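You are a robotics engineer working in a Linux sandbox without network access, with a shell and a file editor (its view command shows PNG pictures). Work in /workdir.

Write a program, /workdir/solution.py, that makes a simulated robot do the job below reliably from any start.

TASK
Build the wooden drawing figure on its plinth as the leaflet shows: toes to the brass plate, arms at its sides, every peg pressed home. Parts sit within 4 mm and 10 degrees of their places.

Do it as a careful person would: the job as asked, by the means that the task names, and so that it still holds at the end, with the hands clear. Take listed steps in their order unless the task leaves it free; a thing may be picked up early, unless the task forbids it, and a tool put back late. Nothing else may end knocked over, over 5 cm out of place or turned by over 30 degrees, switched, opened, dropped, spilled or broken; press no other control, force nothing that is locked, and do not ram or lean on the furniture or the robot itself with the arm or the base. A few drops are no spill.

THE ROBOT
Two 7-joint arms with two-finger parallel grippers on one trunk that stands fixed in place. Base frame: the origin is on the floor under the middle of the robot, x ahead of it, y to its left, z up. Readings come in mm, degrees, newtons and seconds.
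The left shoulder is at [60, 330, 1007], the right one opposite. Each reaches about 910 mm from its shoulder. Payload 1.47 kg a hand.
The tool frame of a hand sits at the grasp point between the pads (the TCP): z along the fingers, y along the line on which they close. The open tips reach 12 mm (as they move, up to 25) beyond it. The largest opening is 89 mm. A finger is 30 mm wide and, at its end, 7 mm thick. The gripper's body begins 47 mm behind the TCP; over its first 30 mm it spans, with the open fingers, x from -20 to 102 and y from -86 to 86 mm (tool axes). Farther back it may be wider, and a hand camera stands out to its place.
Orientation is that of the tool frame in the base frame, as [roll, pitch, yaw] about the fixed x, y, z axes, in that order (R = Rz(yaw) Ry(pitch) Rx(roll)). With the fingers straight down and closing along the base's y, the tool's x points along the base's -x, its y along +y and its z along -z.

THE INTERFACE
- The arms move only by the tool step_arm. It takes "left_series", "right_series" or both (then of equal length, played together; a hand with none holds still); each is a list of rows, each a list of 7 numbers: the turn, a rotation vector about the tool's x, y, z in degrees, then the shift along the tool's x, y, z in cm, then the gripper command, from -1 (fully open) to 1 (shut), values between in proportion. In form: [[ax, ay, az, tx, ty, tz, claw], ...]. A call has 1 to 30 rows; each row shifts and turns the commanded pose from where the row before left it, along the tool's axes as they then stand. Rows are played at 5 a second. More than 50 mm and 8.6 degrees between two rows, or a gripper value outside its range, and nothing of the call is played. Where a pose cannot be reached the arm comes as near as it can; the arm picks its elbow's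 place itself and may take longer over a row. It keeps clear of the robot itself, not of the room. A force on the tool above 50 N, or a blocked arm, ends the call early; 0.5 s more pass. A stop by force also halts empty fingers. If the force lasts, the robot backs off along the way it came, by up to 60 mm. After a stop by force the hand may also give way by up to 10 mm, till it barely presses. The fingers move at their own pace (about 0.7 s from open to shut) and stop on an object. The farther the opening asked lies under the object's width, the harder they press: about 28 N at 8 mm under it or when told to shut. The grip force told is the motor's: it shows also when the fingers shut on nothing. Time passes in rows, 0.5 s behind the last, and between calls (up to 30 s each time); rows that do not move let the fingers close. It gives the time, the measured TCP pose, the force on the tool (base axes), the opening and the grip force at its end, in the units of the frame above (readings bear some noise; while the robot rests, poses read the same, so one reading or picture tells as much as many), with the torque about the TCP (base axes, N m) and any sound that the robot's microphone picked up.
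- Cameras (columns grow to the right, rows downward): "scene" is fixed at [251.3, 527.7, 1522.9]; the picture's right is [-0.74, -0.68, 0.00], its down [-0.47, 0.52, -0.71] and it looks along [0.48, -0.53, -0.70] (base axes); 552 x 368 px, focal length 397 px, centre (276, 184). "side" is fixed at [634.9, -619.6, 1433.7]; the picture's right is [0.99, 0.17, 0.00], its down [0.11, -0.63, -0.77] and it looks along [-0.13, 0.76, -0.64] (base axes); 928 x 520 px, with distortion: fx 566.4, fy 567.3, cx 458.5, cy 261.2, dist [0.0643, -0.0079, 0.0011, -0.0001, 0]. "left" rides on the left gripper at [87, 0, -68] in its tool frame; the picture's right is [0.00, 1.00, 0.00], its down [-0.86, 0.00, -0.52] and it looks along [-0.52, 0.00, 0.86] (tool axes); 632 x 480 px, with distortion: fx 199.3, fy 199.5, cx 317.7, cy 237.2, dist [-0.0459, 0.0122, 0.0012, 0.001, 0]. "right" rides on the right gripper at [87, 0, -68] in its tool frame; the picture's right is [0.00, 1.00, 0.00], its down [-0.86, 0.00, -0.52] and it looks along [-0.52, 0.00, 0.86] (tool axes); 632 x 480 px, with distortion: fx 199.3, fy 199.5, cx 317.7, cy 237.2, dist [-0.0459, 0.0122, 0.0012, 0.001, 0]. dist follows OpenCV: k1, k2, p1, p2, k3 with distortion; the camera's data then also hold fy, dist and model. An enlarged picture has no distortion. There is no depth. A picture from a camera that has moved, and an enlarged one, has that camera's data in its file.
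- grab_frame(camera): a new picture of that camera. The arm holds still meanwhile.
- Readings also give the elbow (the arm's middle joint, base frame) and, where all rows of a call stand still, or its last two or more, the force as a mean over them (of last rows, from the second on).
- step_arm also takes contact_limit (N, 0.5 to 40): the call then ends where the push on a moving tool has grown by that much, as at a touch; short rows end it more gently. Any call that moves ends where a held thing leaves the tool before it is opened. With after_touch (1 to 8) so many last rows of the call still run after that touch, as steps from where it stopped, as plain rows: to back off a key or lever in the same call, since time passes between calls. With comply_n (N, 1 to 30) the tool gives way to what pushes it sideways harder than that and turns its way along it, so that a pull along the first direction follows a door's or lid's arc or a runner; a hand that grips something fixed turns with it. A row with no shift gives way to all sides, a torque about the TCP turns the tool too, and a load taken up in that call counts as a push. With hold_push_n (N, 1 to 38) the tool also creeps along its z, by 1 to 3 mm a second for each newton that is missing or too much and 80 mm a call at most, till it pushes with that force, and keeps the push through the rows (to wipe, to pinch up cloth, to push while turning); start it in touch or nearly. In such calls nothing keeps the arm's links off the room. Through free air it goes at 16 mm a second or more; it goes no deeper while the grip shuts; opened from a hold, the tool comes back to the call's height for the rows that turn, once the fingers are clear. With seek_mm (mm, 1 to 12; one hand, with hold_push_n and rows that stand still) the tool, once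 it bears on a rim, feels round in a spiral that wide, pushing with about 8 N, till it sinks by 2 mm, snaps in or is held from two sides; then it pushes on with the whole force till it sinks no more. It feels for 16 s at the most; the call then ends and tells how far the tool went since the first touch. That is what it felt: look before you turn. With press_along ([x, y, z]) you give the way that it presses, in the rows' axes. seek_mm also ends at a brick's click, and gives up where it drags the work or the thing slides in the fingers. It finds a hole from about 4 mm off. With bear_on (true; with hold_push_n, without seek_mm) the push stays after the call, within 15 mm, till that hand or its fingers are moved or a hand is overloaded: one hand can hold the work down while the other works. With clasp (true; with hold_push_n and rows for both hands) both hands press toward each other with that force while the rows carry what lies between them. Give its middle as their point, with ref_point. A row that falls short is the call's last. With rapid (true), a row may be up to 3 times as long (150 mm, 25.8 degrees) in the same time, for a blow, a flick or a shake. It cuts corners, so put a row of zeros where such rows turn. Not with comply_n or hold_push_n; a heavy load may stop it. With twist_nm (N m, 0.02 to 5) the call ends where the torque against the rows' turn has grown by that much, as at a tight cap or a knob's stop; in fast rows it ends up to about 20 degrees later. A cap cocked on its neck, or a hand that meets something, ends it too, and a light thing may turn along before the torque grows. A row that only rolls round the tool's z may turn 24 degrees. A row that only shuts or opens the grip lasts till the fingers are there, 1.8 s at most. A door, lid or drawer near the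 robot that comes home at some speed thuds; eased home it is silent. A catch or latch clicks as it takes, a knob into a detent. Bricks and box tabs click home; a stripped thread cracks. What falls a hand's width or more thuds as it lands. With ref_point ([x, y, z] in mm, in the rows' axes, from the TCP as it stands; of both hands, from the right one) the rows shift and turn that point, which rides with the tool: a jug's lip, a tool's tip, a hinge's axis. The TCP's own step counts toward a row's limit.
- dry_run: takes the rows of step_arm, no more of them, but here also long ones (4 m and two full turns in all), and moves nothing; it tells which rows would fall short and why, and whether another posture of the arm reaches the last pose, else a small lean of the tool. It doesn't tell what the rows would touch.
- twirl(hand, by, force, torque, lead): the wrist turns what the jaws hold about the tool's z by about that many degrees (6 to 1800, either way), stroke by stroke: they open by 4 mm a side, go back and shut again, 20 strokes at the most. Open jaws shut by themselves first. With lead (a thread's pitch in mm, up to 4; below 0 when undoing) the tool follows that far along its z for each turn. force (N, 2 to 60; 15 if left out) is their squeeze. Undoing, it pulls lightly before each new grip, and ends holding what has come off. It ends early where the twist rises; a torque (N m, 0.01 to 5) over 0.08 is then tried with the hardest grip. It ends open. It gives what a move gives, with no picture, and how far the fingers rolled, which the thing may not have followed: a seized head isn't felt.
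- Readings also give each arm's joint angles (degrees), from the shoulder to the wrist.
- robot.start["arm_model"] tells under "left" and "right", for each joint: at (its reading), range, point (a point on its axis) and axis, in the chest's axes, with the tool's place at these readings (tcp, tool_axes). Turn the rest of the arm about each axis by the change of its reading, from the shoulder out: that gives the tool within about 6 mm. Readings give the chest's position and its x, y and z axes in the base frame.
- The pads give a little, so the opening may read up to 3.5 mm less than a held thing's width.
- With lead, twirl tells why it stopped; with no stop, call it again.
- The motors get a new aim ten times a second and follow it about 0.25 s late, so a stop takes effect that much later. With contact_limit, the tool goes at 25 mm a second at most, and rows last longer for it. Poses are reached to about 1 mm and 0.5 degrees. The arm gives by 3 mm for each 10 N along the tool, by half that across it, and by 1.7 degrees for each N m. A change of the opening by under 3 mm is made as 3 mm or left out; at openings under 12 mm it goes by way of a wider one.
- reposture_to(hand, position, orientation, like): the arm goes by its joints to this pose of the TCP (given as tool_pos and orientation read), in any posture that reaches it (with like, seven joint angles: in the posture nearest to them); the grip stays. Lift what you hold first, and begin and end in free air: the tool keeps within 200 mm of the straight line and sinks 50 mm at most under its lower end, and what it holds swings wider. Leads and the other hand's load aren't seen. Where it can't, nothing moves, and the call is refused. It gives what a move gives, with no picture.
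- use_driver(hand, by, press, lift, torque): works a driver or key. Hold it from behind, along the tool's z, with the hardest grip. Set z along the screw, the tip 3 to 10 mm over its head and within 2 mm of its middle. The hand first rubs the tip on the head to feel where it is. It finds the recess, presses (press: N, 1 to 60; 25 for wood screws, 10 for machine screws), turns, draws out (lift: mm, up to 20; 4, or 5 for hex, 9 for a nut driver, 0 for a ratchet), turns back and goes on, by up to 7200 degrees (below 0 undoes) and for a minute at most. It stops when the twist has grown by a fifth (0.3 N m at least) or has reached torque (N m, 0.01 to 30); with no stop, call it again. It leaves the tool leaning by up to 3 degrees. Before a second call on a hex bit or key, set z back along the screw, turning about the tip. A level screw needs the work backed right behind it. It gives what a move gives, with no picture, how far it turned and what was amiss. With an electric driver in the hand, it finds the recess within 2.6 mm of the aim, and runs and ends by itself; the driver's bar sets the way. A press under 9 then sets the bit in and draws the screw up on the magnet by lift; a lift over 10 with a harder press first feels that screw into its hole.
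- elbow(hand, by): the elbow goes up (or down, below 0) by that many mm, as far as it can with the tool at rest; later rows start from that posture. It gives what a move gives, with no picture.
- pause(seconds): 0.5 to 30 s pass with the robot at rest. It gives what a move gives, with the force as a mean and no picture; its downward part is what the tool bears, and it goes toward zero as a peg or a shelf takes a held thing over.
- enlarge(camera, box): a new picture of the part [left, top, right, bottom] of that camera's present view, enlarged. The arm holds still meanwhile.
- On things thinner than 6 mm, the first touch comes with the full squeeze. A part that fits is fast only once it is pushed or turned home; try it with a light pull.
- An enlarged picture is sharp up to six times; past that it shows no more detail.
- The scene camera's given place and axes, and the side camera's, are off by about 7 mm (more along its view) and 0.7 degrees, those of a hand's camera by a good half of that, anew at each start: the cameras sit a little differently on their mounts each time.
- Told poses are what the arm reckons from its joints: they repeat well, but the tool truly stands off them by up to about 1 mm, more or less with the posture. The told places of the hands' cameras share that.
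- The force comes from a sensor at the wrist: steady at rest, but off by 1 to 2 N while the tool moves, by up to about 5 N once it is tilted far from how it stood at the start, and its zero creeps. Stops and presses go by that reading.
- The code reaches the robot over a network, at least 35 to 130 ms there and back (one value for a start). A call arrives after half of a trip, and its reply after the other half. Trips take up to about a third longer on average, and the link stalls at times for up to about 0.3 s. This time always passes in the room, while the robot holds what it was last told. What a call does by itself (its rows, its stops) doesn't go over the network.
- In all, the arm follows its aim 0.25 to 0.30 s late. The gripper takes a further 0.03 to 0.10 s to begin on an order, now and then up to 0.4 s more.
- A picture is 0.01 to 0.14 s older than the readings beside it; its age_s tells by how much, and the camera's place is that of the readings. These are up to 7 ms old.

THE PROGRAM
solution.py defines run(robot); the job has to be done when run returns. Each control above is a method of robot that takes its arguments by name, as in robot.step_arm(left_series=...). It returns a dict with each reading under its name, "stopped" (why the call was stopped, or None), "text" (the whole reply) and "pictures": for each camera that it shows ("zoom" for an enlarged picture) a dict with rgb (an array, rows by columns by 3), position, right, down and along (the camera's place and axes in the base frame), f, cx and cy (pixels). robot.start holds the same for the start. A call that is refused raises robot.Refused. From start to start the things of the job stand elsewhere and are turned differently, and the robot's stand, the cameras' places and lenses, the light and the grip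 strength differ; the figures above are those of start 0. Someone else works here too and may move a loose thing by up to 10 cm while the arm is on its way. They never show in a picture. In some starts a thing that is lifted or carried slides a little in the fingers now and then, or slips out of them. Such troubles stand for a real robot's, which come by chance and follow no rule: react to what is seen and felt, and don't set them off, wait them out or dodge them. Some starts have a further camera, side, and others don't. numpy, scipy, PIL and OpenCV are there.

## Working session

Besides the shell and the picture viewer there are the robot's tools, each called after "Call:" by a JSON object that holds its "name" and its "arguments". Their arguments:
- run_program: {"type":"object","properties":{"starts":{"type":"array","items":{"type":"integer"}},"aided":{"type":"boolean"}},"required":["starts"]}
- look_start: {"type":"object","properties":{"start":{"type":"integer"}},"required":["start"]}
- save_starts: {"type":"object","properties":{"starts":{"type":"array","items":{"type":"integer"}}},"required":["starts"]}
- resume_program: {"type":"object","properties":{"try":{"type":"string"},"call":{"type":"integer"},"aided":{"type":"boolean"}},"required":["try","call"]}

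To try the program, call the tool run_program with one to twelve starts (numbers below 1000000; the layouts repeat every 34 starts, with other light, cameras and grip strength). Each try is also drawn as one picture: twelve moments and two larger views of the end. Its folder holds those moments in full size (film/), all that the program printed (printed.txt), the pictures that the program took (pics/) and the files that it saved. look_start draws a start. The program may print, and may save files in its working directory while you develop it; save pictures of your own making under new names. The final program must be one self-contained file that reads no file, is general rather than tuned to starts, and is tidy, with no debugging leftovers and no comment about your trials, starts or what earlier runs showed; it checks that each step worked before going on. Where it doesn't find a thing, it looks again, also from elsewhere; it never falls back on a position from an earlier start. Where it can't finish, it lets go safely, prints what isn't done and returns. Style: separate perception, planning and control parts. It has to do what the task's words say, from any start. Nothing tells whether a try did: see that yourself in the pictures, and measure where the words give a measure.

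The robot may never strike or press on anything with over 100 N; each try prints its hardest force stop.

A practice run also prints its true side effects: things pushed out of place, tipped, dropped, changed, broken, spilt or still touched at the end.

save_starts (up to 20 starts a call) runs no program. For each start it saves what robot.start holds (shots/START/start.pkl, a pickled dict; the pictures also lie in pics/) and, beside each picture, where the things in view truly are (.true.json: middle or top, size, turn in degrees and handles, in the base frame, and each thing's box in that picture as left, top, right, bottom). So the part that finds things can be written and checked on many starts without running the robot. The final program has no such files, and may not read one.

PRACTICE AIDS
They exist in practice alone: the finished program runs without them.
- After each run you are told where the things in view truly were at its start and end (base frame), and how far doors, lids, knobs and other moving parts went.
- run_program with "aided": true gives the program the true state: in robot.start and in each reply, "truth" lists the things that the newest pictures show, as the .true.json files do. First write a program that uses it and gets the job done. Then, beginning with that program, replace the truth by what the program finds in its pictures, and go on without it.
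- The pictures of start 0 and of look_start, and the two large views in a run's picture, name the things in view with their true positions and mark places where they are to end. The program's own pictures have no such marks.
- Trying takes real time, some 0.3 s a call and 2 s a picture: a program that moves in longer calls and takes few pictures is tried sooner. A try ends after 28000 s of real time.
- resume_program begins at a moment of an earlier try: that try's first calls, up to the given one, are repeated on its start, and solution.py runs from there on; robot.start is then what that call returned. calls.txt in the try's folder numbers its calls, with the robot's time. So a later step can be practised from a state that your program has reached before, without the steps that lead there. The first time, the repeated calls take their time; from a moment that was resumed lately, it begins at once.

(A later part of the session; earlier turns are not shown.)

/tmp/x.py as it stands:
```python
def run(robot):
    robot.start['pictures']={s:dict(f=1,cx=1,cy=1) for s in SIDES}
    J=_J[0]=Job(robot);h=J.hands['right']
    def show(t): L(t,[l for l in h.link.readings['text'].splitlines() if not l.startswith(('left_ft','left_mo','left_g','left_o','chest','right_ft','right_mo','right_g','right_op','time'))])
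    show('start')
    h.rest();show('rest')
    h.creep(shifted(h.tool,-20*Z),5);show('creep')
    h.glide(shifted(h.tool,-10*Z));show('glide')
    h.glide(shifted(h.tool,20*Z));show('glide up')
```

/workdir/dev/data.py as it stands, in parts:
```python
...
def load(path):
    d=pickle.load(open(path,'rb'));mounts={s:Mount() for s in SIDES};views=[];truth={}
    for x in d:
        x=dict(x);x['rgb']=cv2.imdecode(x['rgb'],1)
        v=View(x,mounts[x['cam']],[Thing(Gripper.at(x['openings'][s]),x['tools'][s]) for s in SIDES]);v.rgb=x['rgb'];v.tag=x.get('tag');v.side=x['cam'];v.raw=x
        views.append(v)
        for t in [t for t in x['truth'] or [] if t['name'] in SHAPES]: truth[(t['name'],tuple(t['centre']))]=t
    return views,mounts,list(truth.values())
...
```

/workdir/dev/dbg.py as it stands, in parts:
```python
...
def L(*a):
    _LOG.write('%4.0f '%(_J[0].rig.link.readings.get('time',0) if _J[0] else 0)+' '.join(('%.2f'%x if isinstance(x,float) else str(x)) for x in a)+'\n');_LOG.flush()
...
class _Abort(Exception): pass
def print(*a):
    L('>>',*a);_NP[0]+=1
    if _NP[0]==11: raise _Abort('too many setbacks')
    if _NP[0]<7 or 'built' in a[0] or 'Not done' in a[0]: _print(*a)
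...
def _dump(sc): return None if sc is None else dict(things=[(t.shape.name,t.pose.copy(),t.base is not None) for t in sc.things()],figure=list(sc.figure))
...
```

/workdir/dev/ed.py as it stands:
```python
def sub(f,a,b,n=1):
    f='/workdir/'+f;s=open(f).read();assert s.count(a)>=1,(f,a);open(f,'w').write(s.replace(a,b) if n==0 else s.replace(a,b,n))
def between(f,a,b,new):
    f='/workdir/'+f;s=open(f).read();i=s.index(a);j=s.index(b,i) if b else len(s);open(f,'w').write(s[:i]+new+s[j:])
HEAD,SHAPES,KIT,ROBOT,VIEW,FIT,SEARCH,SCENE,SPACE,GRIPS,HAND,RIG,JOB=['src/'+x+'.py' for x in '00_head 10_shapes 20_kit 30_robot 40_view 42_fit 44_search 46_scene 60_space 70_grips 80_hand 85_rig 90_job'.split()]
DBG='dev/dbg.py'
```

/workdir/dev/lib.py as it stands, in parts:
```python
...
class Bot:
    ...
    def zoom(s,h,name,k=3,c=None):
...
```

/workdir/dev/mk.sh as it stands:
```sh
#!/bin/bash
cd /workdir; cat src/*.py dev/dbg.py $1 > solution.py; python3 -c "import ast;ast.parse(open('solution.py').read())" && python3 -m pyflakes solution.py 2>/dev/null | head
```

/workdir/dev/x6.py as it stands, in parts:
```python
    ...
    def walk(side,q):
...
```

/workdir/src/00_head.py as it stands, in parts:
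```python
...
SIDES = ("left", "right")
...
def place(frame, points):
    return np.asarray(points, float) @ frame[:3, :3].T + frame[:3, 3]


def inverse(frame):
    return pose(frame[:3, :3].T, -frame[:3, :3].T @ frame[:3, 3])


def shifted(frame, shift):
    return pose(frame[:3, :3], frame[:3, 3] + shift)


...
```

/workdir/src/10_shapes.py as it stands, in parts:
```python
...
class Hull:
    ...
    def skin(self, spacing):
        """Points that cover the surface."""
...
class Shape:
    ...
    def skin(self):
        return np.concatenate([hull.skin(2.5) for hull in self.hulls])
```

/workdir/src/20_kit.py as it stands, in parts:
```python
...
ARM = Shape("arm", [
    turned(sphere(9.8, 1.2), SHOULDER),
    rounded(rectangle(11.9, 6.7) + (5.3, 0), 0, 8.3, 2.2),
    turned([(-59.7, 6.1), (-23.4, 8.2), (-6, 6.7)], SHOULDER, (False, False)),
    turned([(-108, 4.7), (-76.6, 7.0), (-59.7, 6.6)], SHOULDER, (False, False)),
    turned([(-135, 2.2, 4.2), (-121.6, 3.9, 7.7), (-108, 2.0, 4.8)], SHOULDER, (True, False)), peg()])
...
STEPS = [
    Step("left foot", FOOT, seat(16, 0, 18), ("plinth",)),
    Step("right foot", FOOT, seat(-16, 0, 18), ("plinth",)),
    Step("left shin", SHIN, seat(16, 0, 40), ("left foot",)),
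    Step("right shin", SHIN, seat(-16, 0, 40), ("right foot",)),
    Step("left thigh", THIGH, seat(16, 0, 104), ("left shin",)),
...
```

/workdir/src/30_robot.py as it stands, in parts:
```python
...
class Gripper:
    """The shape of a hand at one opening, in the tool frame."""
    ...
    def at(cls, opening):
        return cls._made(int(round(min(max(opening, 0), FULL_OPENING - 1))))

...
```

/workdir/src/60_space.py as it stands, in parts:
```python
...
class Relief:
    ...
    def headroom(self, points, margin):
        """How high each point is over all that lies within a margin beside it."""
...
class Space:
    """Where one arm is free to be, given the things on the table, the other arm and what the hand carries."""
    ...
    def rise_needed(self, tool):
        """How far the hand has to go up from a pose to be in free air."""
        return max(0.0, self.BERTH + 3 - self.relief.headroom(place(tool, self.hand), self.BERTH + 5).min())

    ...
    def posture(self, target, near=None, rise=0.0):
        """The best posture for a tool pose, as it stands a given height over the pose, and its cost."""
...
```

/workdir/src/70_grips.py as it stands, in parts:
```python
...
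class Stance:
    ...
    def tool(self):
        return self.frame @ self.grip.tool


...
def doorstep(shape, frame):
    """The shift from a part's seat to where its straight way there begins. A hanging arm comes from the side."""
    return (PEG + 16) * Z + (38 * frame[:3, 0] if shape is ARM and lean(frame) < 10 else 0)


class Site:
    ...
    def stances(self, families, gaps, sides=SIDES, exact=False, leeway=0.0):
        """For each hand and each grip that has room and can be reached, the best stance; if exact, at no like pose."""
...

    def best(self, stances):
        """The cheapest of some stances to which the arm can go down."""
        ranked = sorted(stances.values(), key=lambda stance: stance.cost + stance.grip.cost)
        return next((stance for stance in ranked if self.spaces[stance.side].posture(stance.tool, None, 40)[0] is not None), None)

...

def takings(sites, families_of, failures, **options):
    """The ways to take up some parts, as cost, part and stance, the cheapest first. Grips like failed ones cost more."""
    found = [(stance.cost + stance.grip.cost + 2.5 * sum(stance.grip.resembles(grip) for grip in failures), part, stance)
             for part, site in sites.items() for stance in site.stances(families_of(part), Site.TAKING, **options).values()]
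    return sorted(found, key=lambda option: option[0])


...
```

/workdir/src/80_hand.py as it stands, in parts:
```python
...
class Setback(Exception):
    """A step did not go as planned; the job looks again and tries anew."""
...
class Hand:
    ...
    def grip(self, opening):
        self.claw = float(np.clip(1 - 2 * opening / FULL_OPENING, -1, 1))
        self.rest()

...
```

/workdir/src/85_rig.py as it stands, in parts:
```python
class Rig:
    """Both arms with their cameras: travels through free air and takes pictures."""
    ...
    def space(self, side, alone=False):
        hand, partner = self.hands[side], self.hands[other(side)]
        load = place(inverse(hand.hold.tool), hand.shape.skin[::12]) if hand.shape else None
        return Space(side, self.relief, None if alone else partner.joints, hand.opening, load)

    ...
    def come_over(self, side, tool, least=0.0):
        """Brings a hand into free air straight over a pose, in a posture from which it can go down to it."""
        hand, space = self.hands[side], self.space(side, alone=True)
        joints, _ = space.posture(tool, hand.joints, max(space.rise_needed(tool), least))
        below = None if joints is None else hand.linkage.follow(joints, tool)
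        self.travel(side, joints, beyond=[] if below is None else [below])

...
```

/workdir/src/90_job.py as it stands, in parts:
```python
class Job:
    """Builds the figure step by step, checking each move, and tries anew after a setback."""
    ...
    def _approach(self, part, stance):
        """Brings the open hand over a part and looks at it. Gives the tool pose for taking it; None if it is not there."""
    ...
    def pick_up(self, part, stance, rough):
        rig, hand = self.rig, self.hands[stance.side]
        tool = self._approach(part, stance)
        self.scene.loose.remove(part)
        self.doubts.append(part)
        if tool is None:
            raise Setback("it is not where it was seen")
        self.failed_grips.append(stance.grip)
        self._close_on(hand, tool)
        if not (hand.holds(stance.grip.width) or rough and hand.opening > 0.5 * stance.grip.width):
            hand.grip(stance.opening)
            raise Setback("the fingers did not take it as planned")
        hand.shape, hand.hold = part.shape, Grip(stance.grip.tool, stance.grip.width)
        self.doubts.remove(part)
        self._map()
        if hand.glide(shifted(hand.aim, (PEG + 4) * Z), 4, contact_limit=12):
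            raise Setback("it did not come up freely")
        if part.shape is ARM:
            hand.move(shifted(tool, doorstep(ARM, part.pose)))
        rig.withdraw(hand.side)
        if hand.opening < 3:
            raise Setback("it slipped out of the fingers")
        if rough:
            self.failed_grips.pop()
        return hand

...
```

```bash
cd /workdir; python3 - <<'E'
import ast,re
s=open('solution.py').read();t=ast.parse(s)
names=[n.name for n in ast.walk(t) if isinstance(n,(ast.FunctionDef,ast.ClassDef))]
print([n for n in names if len(re.findall(r'\b'+n+r'\b',s))<2])
consts=set(re.findall(r'\b[A-Z][A-Z_]{2,}\b',s));print([c for c in consts if len(re.findall(r'\b'+c+r'\b',s))<2])
print([i+1 for i,l in enumerate(s.splitlines()) if len(l)>130]);print(re.findall(r'\n{4,}',s))
E
mkdir -p final; cp solution.py final/v1.py
```

```text
['__len__']
['INTER_LINEAR', 'CC_STAT_AREA', 'MODELS', 'PLANNING', 'BORDER_REPLICATE', 'CONTROL', 'MORPH_OPEN', 'PERCEPTION']
[787, 1222, 1786, 1918, 2425]
['\n\n\n\n', '\n\n\n\n', '\n\n\n\n', '\n\n\n\n']
```

Call:
{"name": "run_program", "arguments": {"starts": [1001,1002,1003,1004,1005,1006,1007,1008,1009,1010,1011,1012]}}

```text
start 1001: the program ran to its end; ended at 1444 s after 1116 calls; force stops 0; side effects: none; picture: runs/044_start1001/film.png
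truly, at the start (base frame, mm): figure plinth middle [679.0, 13.0, 749.0], turned 1.0 degrees; wooden pelvis middle [654.0, -160.0, 770.0], turned -85.0 degrees; wooden arm middle [720.0, -165.0, 840.0], turned 95.0 degrees; wooden arm middle [725.0, -224.0, 840.0], turned -85.0 degrees; wooden foot middle [563.0, 238.0, 749.0], turned -50.0 degrees; wooden shin middle [665.0, 220.0, 785.0], turned -90.0 degrees; wooden thigh middle [720.0, 220.0, 786.0], turned -90.0 degrees; wooden foot middle [606.0, 140.0, 764.0], turned -90.0 degrees; wooden shin middle [720.0, 140.0, 785.0], turned -90.0 degrees; wooden thigh middle [558.0, 108.0, 752.0], turned 161.0 degrees; waist ball middle [595.0, -150.0, 763.0], turned -85.0 degrees; wooden chest piece middle [728.0, -305.0, 754.0], turned 89.0 degrees; wooden neck middle [599.0, -205.0, 760.0], turned -85.0 degrees; wooden head middle [604.0, -260.0, 771.0], turned -85.0 degrees; leg board middle [665.0, 180.0, 748.0], turned -90.0 degrees
truly, at the end (base frame, mm): figure plinth middle [678.0, 13.0, 749.0], turned 1.0 degrees; wooden pelvis middle [678.0, 13.0, 923.0], turned 1.0 degrees; wooden arm middle [708.0, 13.0, 956.0], turned 2.0 degrees; wooden arm middle [648.0, 13.0, 956.0], turned -180.0 degrees; wooden foot middle [662.0, 2.0, 765.0], turned 1.0 degrees; wooden shin middle [694.0, 13.0, 808.0], turned -104.0 degrees; wooden thigh middle [694.0, 13.0, 873.0], turned -104.0 degrees; wooden foot middle [694.0, 2.0, 765.0], turned 0.0 degrees; wooden shin middle [662.0, 13.0, 808.0], turned -72.0 degrees; wooden thigh middle [662.0, 13.0, 873.0], turned -135.0 degrees; waist ball middle [678.0, 13.0, 950.0], turned -148.0 degrees; wooden chest piece middle [678.0, 13.0, 991.0], turned -180.0 degrees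; wooden neck middle [678.0, 13.0, 1022.0], turned -89.0 degrees; wooden head middle [678.0, 13.0, 1048.0], turned -45.0 degrees
The figure is built.

start 1002: the program ran to its end; ended at 1303 s after 993 calls; force stops 0; side effects: none; picture: runs/044_start1002/film.png
truly, at the start (base frame, mm): figure plinth middle [695.0, 46.0, 749.0], turned -2.0 degrees; wooden pelvis middle [674.0, -118.0, 770.0], turned -82.0 degrees; wooden arm middle [741.0, -119.0, 840.0], turned 98.0 degrees; wooden arm middle [750.0, -177.0, 840.0], turned -82.0 degrees; wooden foot middle [606.0, 270.0, 764.0], turned -90.0 degrees; wooden shin middle [665.0, 270.0, 785.0], turned -90.0 degrees; wooden thigh middle [720.0, 270.0, 786.0], turned -90.0 degrees; wooden foot middle [570.0, 204.0, 749.0], turned -75.0 degrees; wooden shin middle [720.0, 190.0, 785.0], turned -90.0 degrees; wooden thigh middle [556.0, 310.0, 752.0], turned 168.0 degrees; waist ball middle [615.0, -111.0, 763.0], turned -82.0 degrees; wooden chest piece middle [699.0, -234.0, 771.0], turned -132.0 degrees; wooden neck middle [623.0, -165.0, 760.0], turned -82.0 degrees; wooden head middle [630.0, -220.0, 771.0], turned -82.0 degrees; leg board middle [665.0, 230.0, 748.0], turned -90.0 degrees
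truly, at the end (base frame, mm): figure plinth middle [694.0, 46.0, 749.0], turned -2.0 degrees; wooden pelvis middle [694.0, 46.0, 923.0], turned -1.0 degrees; wooden arm middle [724.0, 45.0, 956.0], turned -2.0 degrees; wooden arm middle [750.0, -177.0, 840.0], turned -82.0 degrees; wooden foot middle [710.0, 35.0, 765.0], turned -2.0 degrees; wooden shin middle [710.0, 46.0, 808.0], turned -121.0 degrees; wooden thigh middle [710.0, 46.0, 873.0], turned -121.0 degrees; wooden foot middle [678.0, 36.0, 765.0], turned -1.0 degrees; wooden shin middle [678.0, 46.0, 808.0], turned -73.0 degrees; wooden thigh middle [678.0, 46.0, 873.0], turned 149.0 degrees; waist ball middle [694.0, 46.0, 950.0], turned -39.0 degrees; wooden chest piece middle [694.0, 46.0, 991.0], turned 179.0 degrees; wooden neck middle [694.0, 46.0, 1022.0], turned -77.0 degrees; wooden head middle [630.0, -220.0, 771.0], turned -82.0 degrees
waist ball: the right arm was held up: stopped (right hand): the held thing left the tool; the commanded pose is now the measured one
arm: the right arm has no posture for its next place
arm: the right arm has no posture for its next place
arm: the right arm has no posture for its next place
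arm: the right arm has no posture for its next place
arm: the right arm has no posture for its next place
arm: the right arm has no posture for its next place
arm: the right arm has no posture for its next place
arm: the right arm has no posture for its next place
arm: the right arm has no posture for its next place
arm: the right arm has no posture for its next place
arm: the right arm has no posture for its next place
arm: the right arm has no posture for its next place
arm: the right arm has no posture for its next place
arm: the right arm has no posture for its next place
arm: the right arm has no posture for its next place
arm: the right arm has no posture for its next place
arm: the right arm has no posture for its next place
arm: the right arm has no posture for its next place
arm: the right arm has no posture for its next place
arm: the right arm has no posture for its next place
arm: the right arm has no posture for its next place
arm: the right arm has no posture for its next place
arm: the right arm has no posture for its next place
Not done. right arm: not pressed into its place; head: not pressed into its place.

start 1003: the program ran to its end; ended at 1476 s after 1169 calls; force stops 0; side effects: none; picture: runs/044_start1003/film.png
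truly, at the start (base frame, mm): figure plinth middle [638.0, 59.0, 749.0], turned 102.0 degrees; wooden pelvis middle [659.0, -124.0, 770.0], turned -88.0 degrees; wooden arm middle [725.0, -133.0, 840.0], turned 92.0 degrees; wooden arm middle [727.0, -192.0, 840.0], turned -88.0 degrees; wooden foot middle [601.0, 278.0, 764.0], turned -89.0 degrees; wooden shin middle [660.0, 279.0, 785.0], turned -89.0 degrees; wooden thigh middle [715.0, 281.0, 786.0], turned -89.0 degrees; wooden foot middle [554.0, 218.0, 749.0], turned 92.0 degrees; wooden shin middle [684.0, 341.0, 749.0], turned 61.0 degrees; wooden thigh middle [662.0, 199.0, 786.0], turned -89.0 degrees; waist ball middle [600.0, -111.0, 763.0], turned -88.0 degrees; wooden chest piece middle [708.0, -281.0, 754.0], turned -86.0 degrees; wooden neck middle [553.0, -199.0, 747.0], turned 155.0 degrees; wooden head middle [603.0, -221.0, 771.0], turned -88.0 degrees
truly, at the end (base frame, mm): figure plinth middle [638.0, 59.0, 749.0], turned 102.0 degrees; wooden pelvis middle [638.0, 59.0, 923.0], turned -78.0 degrees; wooden arm middle [632.0, 88.0, 956.0], turned 103.0 degrees; wooden arm middle [644.0, 30.0, 956.0], turned -78.0 degrees; wooden foot middle [652.0, 46.0, 765.0], turned 102.0 degrees; wooden shin middle [641.0, 43.0, 808.0], turned -122.0 degrees; wooden thigh middle [635.0, 75.0, 873.0], turned 178.0 degrees; wooden foot middle [645.0, 77.0, 765.0], turned 104.0 degrees; wooden shin middle [635.0, 75.0, 808.0], turned -168.0 degrees; wooden thigh middle [641.0, 43.0, 873.0], turned -109.0 degrees; waist ball middle [638.0, 59.0, 950.0], turned -34.0 degrees; wooden chest piece middle [638.0, 59.0, 991.0], turned -79.0 degrees; wooden neck middle [638.0, 59.0, 1022.0], turned 172.0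 degrees; wooden head middle [638.0, 59.0, 1048.0], turned -65.0 degrees
The figure is built.

start 1004: the program ran to its end; ended at 1504 s after 1121 calls; force stops 0; side effects: none; picture: runs/044_start1004/film.png
truly, at the start (base frame, mm): figure plinth middle [542.0, -13.0, 749.0], turned -122.0 degrees; wooden pelvis middle [567.0, -164.0, 770.0], turned -95.0 degrees; wooden arm middle [632.0, -180.0, 840.0], turned 85.0 degrees; wooden arm middle [628.0, -239.0, 840.0], turned -95.0 degrees; wooden foot middle [551.0, 300.0, 749.0], turned 22.0 degrees; wooden shin middle [463.0, 214.0, 749.0], turned -165.0 degrees; wooden thigh middle [626.0, 223.0, 786.0], turned -95.0 degrees; wooden foot middle [474.0, 107.0, 749.0], turned -30.0 degrees; wooden shin middle [430.0, 138.0, 749.0], turned -107.0 degrees; wooden thigh middle [564.0, 148.0, 786.0], turned -95.0 degrees; waist ball middle [511.0, -145.0, 763.0], turned -95.0 degrees; wooden chest piece middle [561.0, -249.0, 784.0], turned -95.0 degrees; wooden neck middle [469.0, -177.0, 747.0], turned 111.0 degrees; wooden head middle [502.0, -254.0, 771.0], turned -95.0 degrees; leg board middle [568.0, 188.0, 748.0], turned -95.0 degrees; trunk board middle [564.0, -204.0, 821.0], turned -95.0 degrees
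truly, at the end (base frame, mm): figure plinth middle [542.0, -13.0, 749.0], turned -122.0 degrees; wooden pelvis middle [542.0, -13.0, 923.0], turned 59.0 degrees; wooden arm middle [557.0, 12.0, 956.0], turned 57.0 degrees; wooden arm middle [526.0, -38.0, 956.0], turned -122.0 degrees; wooden foot middle [541.0, 6.0, 765.0], turned -121.0 degrees; wooden shin middle [533.0, -27.0, 808.0], turned 179.0 degrees; wooden thigh middle [533.0, -27.0, 873.0], turned -168.0 degrees; wooden foot middle [524.0, -21.0, 765.0], turned -121.0 degrees; wooden shin middle [550.0, 0.0, 808.0], turned 89.0 degrees; wooden thigh middle [550.0, 1.0, 873.0], turned -121.0 degrees; waist ball middle [542.0, -13.0, 950.0], turned -20.0 degrees; wooden chest piece middle [541.0, -13.0, 991.0], turned -121.0 degrees; wooden neck middle [541.0, -13.0, 1022.0], turned 180.0 degrees; wooden head middle [541.0, -13.0, 1048.0], turned -134.0 degrees; trunk board middle [565.0, -204.0, 821.0], turned -95.0 degrees
The figure is built.

start 1005: the program ran to its end; ended at 1381 s after 1102 calls; force stops 0; side effects: none; picture: runs/044_start1005/film.png
truly, at the start (base frame, mm): figure plinth middle [713.0, -86.0, 749.0], turned -93.0 degrees; wooden pelvis middle [665.0, -210.0, 770.0], turned -90.0 degrees; wooden arm middle [731.0, -220.0, 840.0], turned 90.0 degrees; wooden arm middle [731.0, -280.0, 840.0], turned -90.0 degrees; wooden foot middle [606.0, 170.0, 764.0], turned -90.0 degrees; wooden shin middle [580.0, 230.0, 749.0], turned 101.0 degrees; wooden thigh middle [720.0, 170.0, 786.0], turned -90.0 degrees; wooden foot middle [606.0, 90.0, 764.0], turned -90.0 degrees; wooden shin middle [661.0, 246.0, 749.0], turned 87.0 degrees; wooden thigh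 middle [615.0, 23.0, 752.0], turned -75.0 degrees; waist ball middle [551.0, -144.0, 755.0], turned -179.0 degrees; wooden chest piece middle [711.0, -348.0, 766.0], turned -19.0 degrees; wooden neck middle [562.0, -219.0, 747.0], turned 96.0 degrees; wooden head middle [607.0, -305.0, 771.0], turned -90.0 degrees; leg board middle [665.0, 130.0, 748.0], turned -90.0 degrees; trunk board middle [665.0, -250.0, 821.0], turned -90.0 degrees
truly, at the end (base frame, mm): figure plinth middle [712.0, -85.0, 749.0], turned -93.0 degrees; wooden pelvis middle [712.0, -86.0, 923.0], turned 87.0 degrees; wooden arm middle [713.0, -56.0, 956.0], turned 87.0 degrees; wooden arm middle [710.0, -115.0, 956.0], turned -93.0 degrees; wooden foot middle [702.0, -69.0, 765.0], turned -93.0 degrees; wooden shin middle [711.0, -101.0, 808.0], turned -154.0 degrees; wooden thigh middle [713.0, -69.0, 873.0], turned -107.0 degrees; wooden foot middle [700.0, -101.0, 765.0], turned -94.0 degrees; wooden shin middle [713.0, -69.0, 808.0], turned -74.0 degrees; wooden thigh middle [711.0, -101.0, 873.0], turned 58.0 degrees; waist ball middle [712.0, -86.0, 950.0], turned 126.0 degrees; wooden chest piece middle [712.0, -86.0, 991.0], turned 87.0 degrees; wooden neck middle [712.0, -86.0, 1022.0], turned -141.0 degrees; wooden head middle [711.0, -85.0, 1048.0], turned -62.0 degrees
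The figure is built.

start 1006: the program ran to its end; ended at 1494 s after 1189 calls; force stops 0; side effects: none; picture: runs/044_start1006/film.png
truly, at the start (base frame, mm): figure plinth middle [663.0, -69.0, 749.0], turned -100.0 degrees; wooden pelvis middle [676.0, -207.0, 770.0], turned -92.0 degrees; wooden arm middle [741.0, -220.0, 840.0], turned 88.0 degrees; wooden arm middle [739.0, -279.0, 840.0], turned -92.0 degrees; wooden foot middle [749.0, 242.0, 749.0], turned -46.0 degrees; wooden shin middle [665.0, 170.0, 785.0], turned -90.0 degrees; wooden thigh middle [768.0, 159.0, 752.0], turned -48.0 degrees; wooden foot middle [606.0, 90.0, 764.0], turned -90.0 degrees; wooden shin middle [720.0, 90.0, 785.0], turned -90.0 degrees; wooden thigh middle [667.0, 239.0, 752.0], turned 93.0 degrees; waist ball middle [618.0, -190.0, 763.0], turned -92.0 degrees; wooden chest piece middle [693.0, -345.0, 766.0], turned 7.0 degrees; wooden neck middle [616.0, -245.0, 760.0], turned -92.0 degrees; wooden head middle [614.0, -300.0, 771.0], turned -92.0 degrees; leg board middle [665.0, 130.0, 748.0], turned -90.0 degrees
truly, at the end (base frame, mm): figure plinth middle [663.0, -69.0, 749.0], turned -100.0 degrees; wooden pelvis middle [663.0, -69.0, 923.0], turned 80.0 degrees; wooden arm middle [668.0, -40.0, 956.0], turned 80.0 degrees; wooden arm middle [658.0, -99.0, 956.0], turned -100.0 degrees; wooden foot middle [650.0, -83.0, 765.0], turned -100.0 degrees; wooden shin middle [666.0, -54.0, 808.0], turned -115.0 degrees; wooden thigh middle [660.0, -85.0, 873.0], turned 74.0 degrees; wooden foot middle [655.0, -52.0, 765.0], turned -100.0 degrees; wooden shin middle [660.0, -85.0, 808.0], turned -56.0 degrees; wooden thigh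 middle [666.0, -54.0, 873.0], turned 19.0 degrees; waist ball middle [663.0, -69.0, 950.0], turned -40.0 degrees; wooden chest piece middle [663.0, -69.0, 991.0], turned 79.0 degrees; wooden neck middle [663.0, -69.0, 1022.0], turned -85.0 degrees; wooden head middle [663.0, -70.0, 1048.0], turned -54.0 degrees
The figure is built.

start 1007: the program ran to its end; ended at 1436 s after 1122 calls; force stops 0; side effects: none; picture: runs/044_start1007/film.png
truly, at the start (base frame, mm): figure plinth middle [635.0, 66.0, 749.0], turned -174.0 degrees; wooden pelvis middle [615.0, -67.0, 770.0], turned -87.0 degrees; wooden arm middle [682.0, -74.0, 840.0], turned 93.0 degrees; wooden arm middle [686.0, -133.0, 840.0], turned -87.0 degrees; wooden foot middle [691.0, 375.0, 749.0], turned -170.0 degrees; wooden shin middle [615.0, 320.0, 785.0], turned -90.0 degrees; wooden thigh middle [670.0, 320.0, 786.0], turned -90.0 degrees; wooden foot middle [556.0, 240.0, 764.0], turned -90.0 degrees; wooden shin middle [670.0, 240.0, 785.0], turned -90.0 degrees; wooden thigh middle [615.0, 240.0, 786.0], turned -90.0 degrees; waist ball middle [557.0, -56.0, 763.0], turned -87.0 degrees; wooden chest piece middle [634.0, -174.0, 771.0], turned -133.0 degrees; wooden neck middle [560.0, -111.0, 760.0], turned -87.0 degrees; wooden head middle [563.0, -165.0, 771.0], turned -87.0 degrees; trunk board middle [618.0, -107.0, 821.0], turned -87.0 degrees
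truly, at the end (base frame, mm): figure plinth middle [635.0, 66.0, 749.0], turned -174.0 degrees; wooden pelvis middle [635.0, 66.0, 923.0], turned 7.0 degrees; wooden arm middle [665.0, 70.0, 956.0], turned 7.0 degrees; wooden arm middle [606.0, 63.0, 956.0], turned -173.0 degrees; wooden foot middle [618.0, 75.0, 765.0], turned -173.0 degrees; wooden shin middle [651.0, 68.0, 808.0], turned -113.0 degrees; wooden thigh middle [619.0, 65.0, 873.0], turned -54.0 degrees; wooden foot middle [650.0, 79.0, 765.0], turned -172.0 degrees; wooden shin middle [619.0, 65.0, 808.0], turned -38.0 degrees; wooden thigh middle [651.0, 68.0, 873.0], turned -99.0 degrees; waist ball middle [635.0, 66.0, 950.0], turned 36.0 degrees; wooden chest piece middle [635.0, 66.0, 991.0], turned -173.0 degrees; wooden neck middle [635.0, 66.0, 1022.0], turned 44.0 degrees; wooden head middle [635.0, 66.0, 1048.0], turned -68.0 degrees
The figure is built.

start 1008: the program ran to its end; ended at 1358 s after 1125 calls; force stops 0; side effects: none; picture: runs/044_start1008/film.png
truly, at the start (base frame, mm): figure plinth middle [656.0, -81.0, 749.0], turned -87.0 degrees; wooden pelvis middle [616.0, -211.0, 770.0], turned -88.0 degrees; wooden arm middle [682.0, -219.0, 840.0], turned 92.0 degrees; wooden arm middle [684.0, -278.0, 840.0], turned -88.0 degrees; wooden foot middle [612.0, 241.0, 749.0], turned 22.0 degrees; wooden shin middle [531.0, 35.0, 749.0], turned 48.0 degrees; wooden thigh middle [670.0, 170.0, 786.0], turned -90.0 degrees; wooden foot middle [502.0, 116.0, 749.0], turned 136.0 degrees; wooden shin middle [670.0, 90.0, 785.0], turned -90.0 degrees; wooden thigh middle [615.0, 90.0, 786.0], turned -90.0 degrees; waist ball middle [558.0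, -198.0, 763.0], turned -88.0 degrees; wooden chest piece middle [653.0, -358.0, 754.0], turned -78.0 degrees; wooden neck middle [560.0, -253.0, 760.0], turned -88.0 degrees; wooden head middle [561.0, -308.0, 771.0], turned -88.0 degrees; trunk board middle [617.0, -251.0, 821.0], turned -88.0 degrees; leg board middle [615.0, 130.0, 748.0], turned -90.0 degrees
truly, at the end (base frame, mm): figure plinth middle [656.0, -81.0, 749.0], turned -87.0 degrees; wooden pelvis middle [656.0, -81.0, 923.0], turned 93.0 degrees; wooden arm middle [654.0, -51.0, 956.0], turned 94.0 degrees; wooden arm middle [657.0, -111.0, 956.0], turned -86.0 degrees; wooden foot middle [646.0, -98.0, 765.0], turned -87.0 degrees; wooden shin middle [655.0, -65.0, 808.0], turned 138.0 degrees; wooden thigh middle [655.0, -65.0, 873.0], turned -132.0 degrees; wooden foot middle [644.0, -66.0, 765.0], turned -86.0 degrees; wooden shin middle [657.0, -97.0, 808.0], turned -86.0 degrees; wooden thigh middle [657.0, -97.0, 873.0], turned -117.0 degrees; waist ball middle [656.0, -81.0, 950.0], turned 107.0 degrees; wooden chest piece middle [656.0, -81.0, 991.0], turned -87.0 degrees; wooden neck middle [656.0, -81.0, 1022.0], turned -42.0 degrees; wooden head middle [656.0, -81.0, 1048.0], turned -56.0 degrees
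The figure is built.

start 1009: the program ran to its end; ended at 1608 s after 1275 calls; force stops 0; side effects: none; picture: runs/044_start1009/film.png
truly, at the start (base frame, mm): figure plinth middle [704.0, -13.0, 749.0], turned -88.0 degrees; wooden pelvis middle [665.0, -160.0, 770.0], turned -90.0 degrees; wooden arm middle [731.0, -170.0, 840.0], turned 90.0 degrees; wooden arm middle [731.0, -230.0, 840.0], turned -90.0 degrees; wooden foot middle [606.0, 220.0, 764.0], turned -90.0 degrees; wooden shin middle [665.0, 220.0, 785.0], turned -90.0 degrees; wooden thigh middle [720.0, 220.0, 786.0], turned -90.0 degrees; wooden foot middle [576.0, 276.0, 750.0], turned 111.0 degrees; wooden shin middle [591.0, 80.0, 749.0], turned 101.0 degrees; wooden thigh middle [733.0, 285.0, 752.0], turned 98.0 degrees; waist ball middle [534.0, -106.0, 754.0], turned -65.0 degrees; wooden chest piece middle [682.0, -311.0, 754.0], turned 84.0 degrees; wooden neck middle [607.0, -200.0, 760.0], turned -90.0 degrees; wooden head middle [607.0, -255.0, 771.0], turned -90.0 degrees; trunk board middle [665.0, -200.0, 821.0], turned -90.0 degrees
truly, at the end (base frame, mm): figure plinth middle [704.0, -13.0, 749.0], turned -88.0 degrees; wooden pelvis middle [703.0, -13.0, 923.0], turned 92.0 degrees; wooden arm middle [702.0, 17.0, 956.0], turned 92.0 degrees; wooden arm middle [704.0, -43.0, 956.0], turned -88.0 degrees; wooden foot middle [693.0, -29.0, 765.0], turned -88.0 degrees; wooden shin middle [704.0, -29.0, 808.0], turned -102.0 degrees; wooden thigh middle [704.0, -29.0, 873.0], turned -103.0 degrees; wooden foot middle [692.0, 3.0, 765.0], turned -88.0 degrees; wooden shin middle [703.0, 3.0, 808.0], turned 173.0 degrees; wooden thigh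 middle [703.0, 3.0, 873.0], turned 92.0 degrees; waist ball middle [703.0, -13.0, 950.0], turned 176.0 degrees; wooden chest piece middle [703.0, -13.0, 991.0], turned 92.0 degrees; wooden neck middle [703.0, -13.0, 1022.0], turned -90.0 degrees; wooden head middle [703.0, -13.0, 1048.0], turned -73.0 degrees
waist ball: it is not where it was seen
The figure is built.

start 1010: the program ran to its end; ended at 1752 s after 1353 calls; force stops 0; side effects: none; picture: runs/044_start1010/film.png
truly, at the start (base frame, mm): figure plinth middle [551.0, 86.0, 749.0], turned -11.0 degrees; wooden pelvis middle [568.0, -69.0, 770.0], turned -86.0 degrees; wooden arm middle [635.0, -76.0, 840.0], turned 94.0 degrees; wooden arm middle [638.0, -135.0, 840.0], turned -86.0 degrees; wooden foot middle [518.0, 412.0, 749.0], turned 85.0 degrees; wooden shin middle [565.0, 320.0, 785.0], turned -90.0 degrees; wooden thigh middle [620.0, 320.0, 786.0], turned -90.0 degrees; wooden foot middle [506.0, 240.0, 764.0], turned -90.0 degrees; wooden shin middle [645.0, 381.0, 749.0], turned 69.0 degrees; wooden thigh middle [565.0, 240.0, 786.0], turned -90.0 degrees; waist ball middle [461.0, -100.0, 754.0], turned -37.0 degrees; wooden chest piece middle [620.0, -227.0, 754.0], turned 110.0 degrees; wooden neck middle [533.0, -17.0, 747.0], turned -91.0 degrees; wooden head middle [516.0, -168.0, 771.0], turned -86.0 degrees; trunk board middle [571.0, -109.0, 821.0], turned -86.0 degrees; leg board middle [565.0, 280.0, 748.0], turned -90.0 degrees
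truly, at the end (base frame, mm): figure plinth middle [551.0, 86.0, 749.0], turned -11.0 degrees; wooden pelvis middle [551.0, 86.0, 923.0], turned -11.0 degrees; wooden arm middle [580.0, 80.0, 956.0], turned -12.0 degrees; wooden arm middle [522.0, 91.0, 956.0], turned 169.0 degrees; wooden foot middle [533.0, 79.0, 765.0], turned -12.0 degrees; wooden shin middle [567.0, 83.0, 808.0], turned -148.0 degrees; wooden thigh middle [535.0, 89.0, 873.0], turned -86.0 degrees; wooden foot middle [565.0, 72.0, 765.0], turned -11.0 degrees; wooden shin middle [535.0, 89.0, 808.0], turned -145.0 degrees; wooden thigh middle [567.0, 83.0, 873.0], turned -116.0 degrees; waist ball middle [551.0, 86.0, 950.0], turned 5.0 degrees; wooden chest piece middle [551.0, 86.0, 991.0], turned 169.0 degrees; wooden neck middle [551.0, 86.0, 1022.0], turned 21.0 degrees; wooden head middle [551.0, 86.0, 1048.0], turned -50.0 degrees; leg board middle [565.0, 280.0, 748.0], turned -90.0 degrees
neck: the right arm was held up: stopped (right hand): the held thing left the tool; the commanded pose is now the measured one
The figure is built.

start 1011: the program ran to its end; ended at 1443 s after 1068 calls; force stops 0; side effects: none; picture: runs/044_start1011/film.png
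truly, at the start (base frame, mm): figure plinth middle [609.0, -108.0, 749.0], turned -152.0 degrees; wooden pelvis middle [597.0, -266.0, 770.0], turned -78.0 degrees; wooden arm middle [664.0, -263.0, 840.0], turned 102.0 degrees; wooden arm middle [675.0, -321.0, 840.0], turned -78.0 degrees; wooden foot middle [662.0, 176.0, 749.0], turned -165.0 degrees; wooden shin middle [618.0, 119.0, 785.0], turned -90.0 degrees; wooden thigh middle [728.0, 114.0, 752.0], turned 6.0 degrees; wooden foot middle [541.0, 140.0, 764.0], turned 83.0 degrees; wooden shin middle [673.0, 39.0, 785.0], turned -90.0 degrees; wooden thigh middle [478.0, 72.0, 752.0], turned 60.0 degrees; waist ball middle [537.0, -263.0, 763.0], turned -78.0 degrees; wooden chest piece middle [614.0, -349.0, 784.0], turned -78.0 degrees; wooden neck middle [548.0, -317.0, 760.0], turned -78.0 degrees; wooden head middle [559.0, -371.0, 771.0], turned -78.0 degrees; leg board middle [618.0, 79.0, 748.0], turned -90.0 degrees; figure leaflet middle [834.0, 78.0, 873.0], turned -90.0 degrees
truly, at the end (base frame, mm): figure plinth middle [609.0, -108.0, 749.0], turned -152.0 degrees; wooden pelvis middle [609.0, -108.0, 923.0], turned 27.0 degrees; wooden arm middle [582.0, -121.0, 956.0], turned -155.0 degrees; wooden arm middle [635.0, -94.0, 956.0], turned 29.0 degrees; wooden foot middle [590.0, -106.0, 765.0], turned -152.0 degrees; wooden shin middle [623.0, -100.0, 808.0], turned -105.0 degrees; wooden thigh middle [595.0, -115.0, 873.0], turned -15.0 degrees; wooden foot middle [618.0, -91.0, 765.0], turned -152.0 degrees; wooden shin middle [595.0, -115.0, 808.0], turned -77.0 degrees; wooden thigh middle [623.0, -100.0, 873.0], turned -47.0 degrees; waist ball middle [609.0, -108.0, 950.0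], turned -154.0 degrees; wooden chest piece middle [609.0, -108.0, 991.0], turned -153.0 degrees; wooden neck middle [609.0, -108.0, 1022.0], turned -96.0 degrees; wooden head middle [609.0, -107.0, 1048.0], turned -61.0 degrees; trunk board middle [605.0, -305.0, 821.0], turned -78.0 degrees
The figure is built.

start 1012: the program ran to its end; ended at 1830 s after 1460 calls; force stops 0; side effects: none; picture: runs/044_start1012/film.png
truly, at the start (base frame, mm): figure plinth middle [705.0, -63.0, 749.0], turned -97.0 degrees; wooden pelvis middle [650.0, -211.0, 770.0], turned -89.0 degrees; wooden arm middle [716.0, -220.0, 840.0], turned 91.0 degrees; wooden arm middle [717.0, -279.0, 840.0], turned -89.0 degrees; wooden foot middle [606.0, 170.0, 764.0], turned -90.0 degrees; wooden shin middle [716.0, 235.0, 749.0], turned 98.0 degrees; wooden thigh middle [773.0, 153.0, 752.0], turned 3.0 degrees; wooden foot middle [567.0, 123.0, 749.0], turned 150.0 degrees; wooden shin middle [720.0, 90.0, 785.0], turned -90.0 degrees; wooden thigh middle [665.0, 90.0, 786.0], turned -90.0 degrees; waist ball middle [564.0, -75.0, 751.0], turned -6.0 degrees; wooden chest piece middle [699.0, -348.0, 764.0], turned -60.0 degrees; wooden neck middle [593.0, -252.0, 760.0], turned -89.0 degrees; wooden head middle [594.0, -307.0, 771.0], turned -89.0 degrees; trunk board middle [651.0, -251.0, 821.0], turned -89.0 degrees
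truly, at the end (base frame, mm): figure plinth middle [704.0, -63.0, 749.0], turned -97.0 degrees; wooden pelvis middle [704.0, -63.0, 923.0], turned 83.0 degrees; wooden arm middle [708.0, -33.0, 956.0], turned 82.0 degrees; wooden arm middle [701.0, -93.0, 956.0], turned -97.0 degrees; wooden foot middle [696.0, -46.0, 765.0], turned -97.0 degrees; wooden shin middle [703.0, -79.0, 808.0], turned 173.0 degrees; wooden thigh middle [703.0, -79.0, 873.0], turned 34.0 degrees; wooden foot middle [692.0, -77.0, 765.0], turned -97.0 degrees; wooden shin middle [706.0, -47.0, 808.0], turned -96.0 degrees; wooden thigh middle [706.0, -47.0, 873.0], turned -97.0 degrees; waist ball middle [704.0, -63.0, 950.0], turned 0.0 degrees; wooden chest piece middle [704.0, -63.0, 991.0], turned -98.0 degrees; wooden neck middle [705.0, -63.0, 1022.0], turned -77.0 degrees; wooden head middle [704.0, -63.0, 1048.0], turned -67.0 degrees
thigh: it did not come up freely
chest: it can't be lined up with its hole
The figure is built.
```

```bash
cd /workdir; tail -22 runs/044_start1002/calls.txt | tr '\n' ';'; grep -n enlarge runs/044_start1002/calls.txt | tail -3; cat runs/044_start1002/pics/000_left.json | head -c 400; cat > dev/res2.py <<'E'

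import json as _json
_run0=run
def run(robot):
    robot.start['pictures']={s:_json.load(open('/workdir/runs/%s/pics/000_%s.json'%(RUN2,s))) for s in SIDES}
    ji=Job.__init__
    def init(J,r):
        ji(J,r);names=[s.name for s in STEPS];J.pressed|=set(names[:names.index(UPTO)+1])
    Job.__init__=init
    b=Job.build
    Job.build=lambda J,steps:J.pressed.issuperset(s.name for s in steps) or b(J,steps)
    _run0(robot)
E
(echo 'RUN2="044_start1002";UPTO="left arm"'; cat dev/res2.py) > /tmp/x.py; dev/mk.sh /tmp/x.py
```

```text
972 1244.8 s step_arm;973 1248.5 s step_arm;974 1252.0 s step_arm;975 1255.3 s step_arm;976 1258.5 s step_arm;977 1261.8 s step_arm;978 1265.1 s step_arm;979 1268.2 s step_arm;980 1271.4 s step_arm;981 1274.5 s step_arm;982 1278.0 s step_arm;983 1281.5 s step_arm;984 1284.2 s step_arm;985 1287.6 s step_arm;986 1291.0 s step_arm;987 1293.8 s step_arm;988 1295.5 s reposture_to;989 1296.8 s reposture_to;990 1298.7 s reposture_to;991 1299.9 s reposture_to;992 1301.0 s reposture_to;993 1303.0 s reposture_to;935:935 1184.5 s enlarge
936:936 1184.6 s enlarge
953:953 1205.8 s enlarge
{"position": [334.8, 189.7, 1103.3], "right": [-0.002, 1.0, 0.0019], "down": [0.8549, 0.0007, 0.5189], "along": [0.519, 0.0027, -0.8548], "f": 199.3, "cx": 317.7, "cy": 237.2, "fy": 199.5, "dist": [-0.0459, 0.0122, 0.0012, 0.001, 0], "model": "radial", "age_s": 0.033}
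```

```bash
cd /workdir; cat >> /tmp/x.py <<'E'
_co=Rig.come_over
def _come(rig,side,tool,least=0.0):
    try: return _co(rig,side,tool,least)
    except Setback:
        h=rig.hands[side];sp=rig.space(side,alone=True)
        pickle.dump((side,tool,least,h.joints,h.opening,_dump(_J[0].scene)),open('co.pkl','wb'));L('COME',side,tool[:3],sp.rise_needed(tool));raise _Abort()
Rig.come_over=_come
E
dev/mk.sh /tmp/x.py
```

```text
(no output)
```

Call:
{"name": "resume_program", "arguments": {"try": "044_start1002", "call": 970, "aided": true}}

```text
start 1002: the program ran to its end; ended at 1529 s after 230 calls; force stops 0; side effects: none; picture: runs/045_start1002/film.png
truly, at the start (base frame, mm): figure plinth middle [695.0, 46.0, 749.0], turned -2.0 degrees; wooden pelvis middle [674.0, -118.0, 770.0], turned -82.0 degrees; wooden arm middle [741.0, -119.0, 840.0], turned 98.0 degrees; wooden arm middle [750.0, -177.0, 840.0], turned -82.0 degrees; wooden foot middle [606.0, 270.0, 764.0], turned -90.0 degrees; wooden shin middle [665.0, 270.0, 785.0], turned -90.0 degrees; wooden thigh middle [720.0, 270.0, 786.0], turned -90.0 degrees; wooden foot middle [570.0, 204.0, 749.0], turned -75.0 degrees; wooden shin middle [720.0, 190.0, 785.0], turned -90.0 degrees; wooden thigh middle [556.0, 310.0, 752.0], turned 168.0 degrees; waist ball middle [615.0, -111.0, 763.0], turned -82.0 degrees; wooden chest piece middle [699.0, -234.0, 771.0], turned -132.0 degrees; wooden neck middle [623.0, -165.0, 760.0], turned -82.0 degrees; wooden head middle [630.0, -220.0, 771.0], turned -82.0 degrees; leg board middle [665.0, 230.0, 748.0], turned -90.0 degrees
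truly, at the end (base frame, mm): figure plinth middle [694.0, 46.0, 749.0], turned -2.0 degrees; wooden pelvis middle [694.0, 46.0, 923.0], turned -1.0 degrees; wooden arm middle [724.0, 45.0, 956.0], turned -1.0 degrees; wooden arm middle [664.0, 46.0, 956.0], turned -180.0 degrees; wooden foot middle [710.0, 35.0, 765.0], turned -2.0 degrees; wooden shin middle [710.0, 46.0, 808.0], turned -121.0 degrees; wooden thigh middle [710.0, 46.0, 873.0], turned -121.0 degrees; wooden foot middle [678.0, 36.0, 765.0], turned -1.0 degrees; wooden shin middle [678.0, 46.0, 808.0], turned -73.0 degrees; wooden thigh middle [678.0, 46.0, 873.0], turned 149.0 degrees; waist ball middle [694.0, 46.0, 950.0], turned -39.0 degrees; wooden chest piece middle [694.0, 46.0, 991.0], turned 179.0 degrees; wooden neck middle [694.0, 46.0, 1022.0], turned -77.0 degrees; wooden head middle [694.0, 46.0, 1048.0], turned -61.0 degrees
The figure is built.
```

```bash
cd /workdir; cat runs/045_start1002/log.txt | cut -c1-150 | grep -v "creep\|STATE" | head -30
```

```text
1304 surveyed cpu 12 missing [] plinth [694.6  46.7] -1.5 leaflet [881. 221.] -89
1304 PLAN arm lean 1 [ 751. -177.  841.] right direct cost 4.97 w 19.60 open 35.60 tilt 36 cpu 2
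1328 recheck arm 0.83 [-1.7  2.   0.4] [-0.1  0.3 -0.8] v 10
1335 shut right 19.20
1339 held arm 0.87 [-0.4  0.7 -0.2] [0.1 0.3 1.1] v [11] cpu 0
1339 placing ('right', 1.5, array([ 0.5, -0.3, -0.8]))
1371 held arm 0.78 [-0.5 -0.2  0.8] [0.4 1.  1.7] v [12, 13, 14] cpu 0
1371 figure [-0.2  1.6  0.8] 0.83 0.67 0.81 dev [0.  0.2 0.3] v [12, 13, 14] eyes [(175, 13), (100, 11), (131, 35)]
1386 held arm 0.86 [ 0.1 -0.4  0.1] [0.7 0.4 0.3] v [15, 16, 17] cpu 1
1386 figure [ 0.8 -0.2 -0.1] 0.86 0.75 0.78 dev [0.4 0.2 0.1] v [15, 16, 17] eyes [(175, 14), (131, 35), (94, 10)]
1391 seated arm 0.79 [-0.1 -0.2 -0.2] [-0.2 -0.2 -0. ] v [18, 19]
1391 held arm 0.85 [-0.2  0.1 -0.1] [ 0.5 -0.2 -0.3] v [20, 21] cpu 0
1391 figure [ 0.1 -0.1  0.2] 0.80 0.82 0.80 dev [ 0.3 -0.2  0.2] v [20, 21] eyes [(175, 8), (94, 10)]
1396 seated arm 0.79 [ 0.1 -0.3  1. ] [-0.2  0.1  0.5] v [22, 23]
1396 check right arm dz 1.0 yaw -0.5 v 23 0.75 cam [ 0.2  0.1 -0.2]
1398 shut left 0.00
1418 figure [-1.8 -2.4 -1.2] 0.60 0.73 dev [-0.8 -1.3  0.4] v [24] eyes [(96, 49)]
1430    ! step_arm heard: snap 
1432 press 21 4.0:1 4.0:2 3.7:6 3.5:10 3.3:14 3.2:18 2.1:21* 2.5:2 lat 1.2 off [-0.9 -0.6]
1433 DONE right arm
1433 PLAN head lean 1 [ 631. -220.  772.] right direct cost 0.21 w 28.00 open 44.00 tilt 30 cpu 3
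1442 recheck head 0.93 [-0.7  0.9  0.6] [ 0.1 -0.3 -0.2] v 25
1448 shut right 27.60
1451 held head 0.98 [0.3 0.1 0.6] [ 0.  -0.8  0.1] v [26] cpu 0
1451 placing ('right', 1.3, array([ 0.5,  0.2, -0.9]))
1494 held head 0.85 [ 0.5 -0.3  1. ] [0.3 1.9 0.4] v [27, 28, 29] cpu 0
1494 figure [-0.3  0.1 -0.2] 0.66 0.64 0.86 dev [-0.4 -0.5  0.1] v [27, 28, 29] eyes [(14, 74), (-156, 18), (95, 16)]
1506 press 12 2.8:3 1.9:6 0.5:8 -0.3:12 -0.2:2 lat 0.6 off [-0.4  0.4]
1509    ! step_arm heard: snap 
1510 press 12 5.8:6 5.7:10 1.7:12* 1.9:1 lat 0.6 off [-0.7 -0.5]
```

```bash
cd /workdir; cat > /tmp/e.py <<'E'
exec(open('/workdir/dev/ed.py').read())
sub(RIG,'''        joints, _ = space.posture(tool, hand.joints, max(space.rise_needed(tool), least))
''','''        rise = max(space.rise_needed(tool), least)
        joints, _ = space.posture(tool, hand.joints, rise)
        if joints is None:
            joints, _ = space.posture(tool, None, rise)
''')
between(GRIPS,'''    def best(self, stances):''','''def takings''','''    def approachable(self, stance):
        """Whether the empty hand can go down to a stance from free air."""
        space = Space(stance.side, self.full, None, stance.opening)
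        return space.posture(stance.tool, None, max(space.rise_needed(stance.tool), 40))[0] is not None

    def best(self, stances):
        """The cheapest of some stances to which the arm can go down."""
        return next(filter(self.approachable, sorted(stances.values(), key=lambda stance: stance.cost + stance.grip.cost)), None)

    def workable(self, stance):
        """Whether the arm can go down to a stance and up again, with the part or without it."""
        load = place(inverse(stance.grip.tool), self.shape.skin[::12])
        space = Space(stance.side, self.bare, None, stance.opening, load)
        outside = shifted(stance.tool, doorstep(self.shape, self.frame))
        if self.shape is ARM and self.bare.headroom(place(outside, Gripper.at(stance.opening).points), 7).min() < 0:
            return False
        return self.approachable(stance) and space.posture(outside, None, space.rise_needed(outside))[0] is not None


''')
sub(JOB,'''        tool = self._approach(part, stance)
        self.scene.loose.remove(part)
        self.doubts.append(part)
        if tool is None:
            raise Setback("it is not where it was seen")
        self.failed_grips.append(stance.grip)
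''','''        self.failed_grips.append(stance.grip)  # till it has served
        tool = self._approach(part, stance)
        self.scene.loose.remove(part)
        self.doubts.append(part)
        if tool is None:
            self.failed_grips.pop()
            raise Setback("it is not where it was seen")
''')
E
python3 /tmp/e.py; cd runs/044_start1012; python3 - <<'E'
import re,glob
L=[l.split() for l in open('calls.txt')]
pics=sorted(glob.glob('pics/*zoom.png'));print(len(pics))
out=[];prev=None
for l in L:
    if l[-1]=='enlarge':
        if prev and int(l[0])-prev<=1: out[-1]+='+'
        else: out.append('%s@%.0f'%(l[0],float(l[1])))
        prev=int(l[0])
print(' '.join(out))
E
```

```text
192
15@20 23@30 29@36 37@46 39@48 49@61 57@70 62@76 70@85 72@86 78@124 87@133 102@152 108@159 113@166 119@172 125@179 130@184 137@194 143@202 149@210 160@222 170@232 174@237+ 184@247+ 188@249+ 203@267 227@300 246@325 253@333 263@346 269@354 280@370+ 283@372+ 289@379 299@391 309@403 319@416 329@427+ 340@438+ 357@462 365@473 368@476 376@486 390@502 402@516+ 410@526 440@565 447@573 454@584 460@592 469@604 476@612 489@628 507@648+ 520@666 527@677 532@682 540@691 556@710 571@727+ 579@739 610@781 617@790 623@800 629@809 637@822 645@831 656@844 681@874+ 697@894 705@910 715@923 722@932 735@946 737@947+ 751@964 765@979+ 769@982+ 778@993 794@1011+ 806@1026 814@1035 819@1040 825@1047 835@1060 844@1070 850@1078 856@1084 863@1104 871@1115 876@1122 882@1128 888@1137 894@1145 901@1152 909@1162 923@1178 935@1192+ 939@1195+ 947@1204 967@1230 973@1240 1002@1276+ 1005@1277+ 1011@1284 1021@1296+ 1030@1305 1032@1308+ 1045@1323 1047@1326+ 1060@1341 1062@1344+ 1074@1357 1102@1396 1109@1404 1116@1413 1122@1422 1130@1431 1137@1439 1150@1454 1154@1459+ 1164@1469+ 1181@1493 1187@1502 1196@1513 1204@1523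 1213@1532 1226@1547+ 1237@1560 1243@1569 1249@1577+ 1266@1596 1268@1599+ 1281@1616 1285@1621+++ 1291@1626+ 1299@1634 1317@1656 1324@1665 1329@1671+ 1342@1684 1344@1688+ 1352@1695 1356@1700+++ 1362@1705+ 1375@1723 1396@1752 1402@1760 1413@1773 1422@1784 1432@1797 1449@1816+
```

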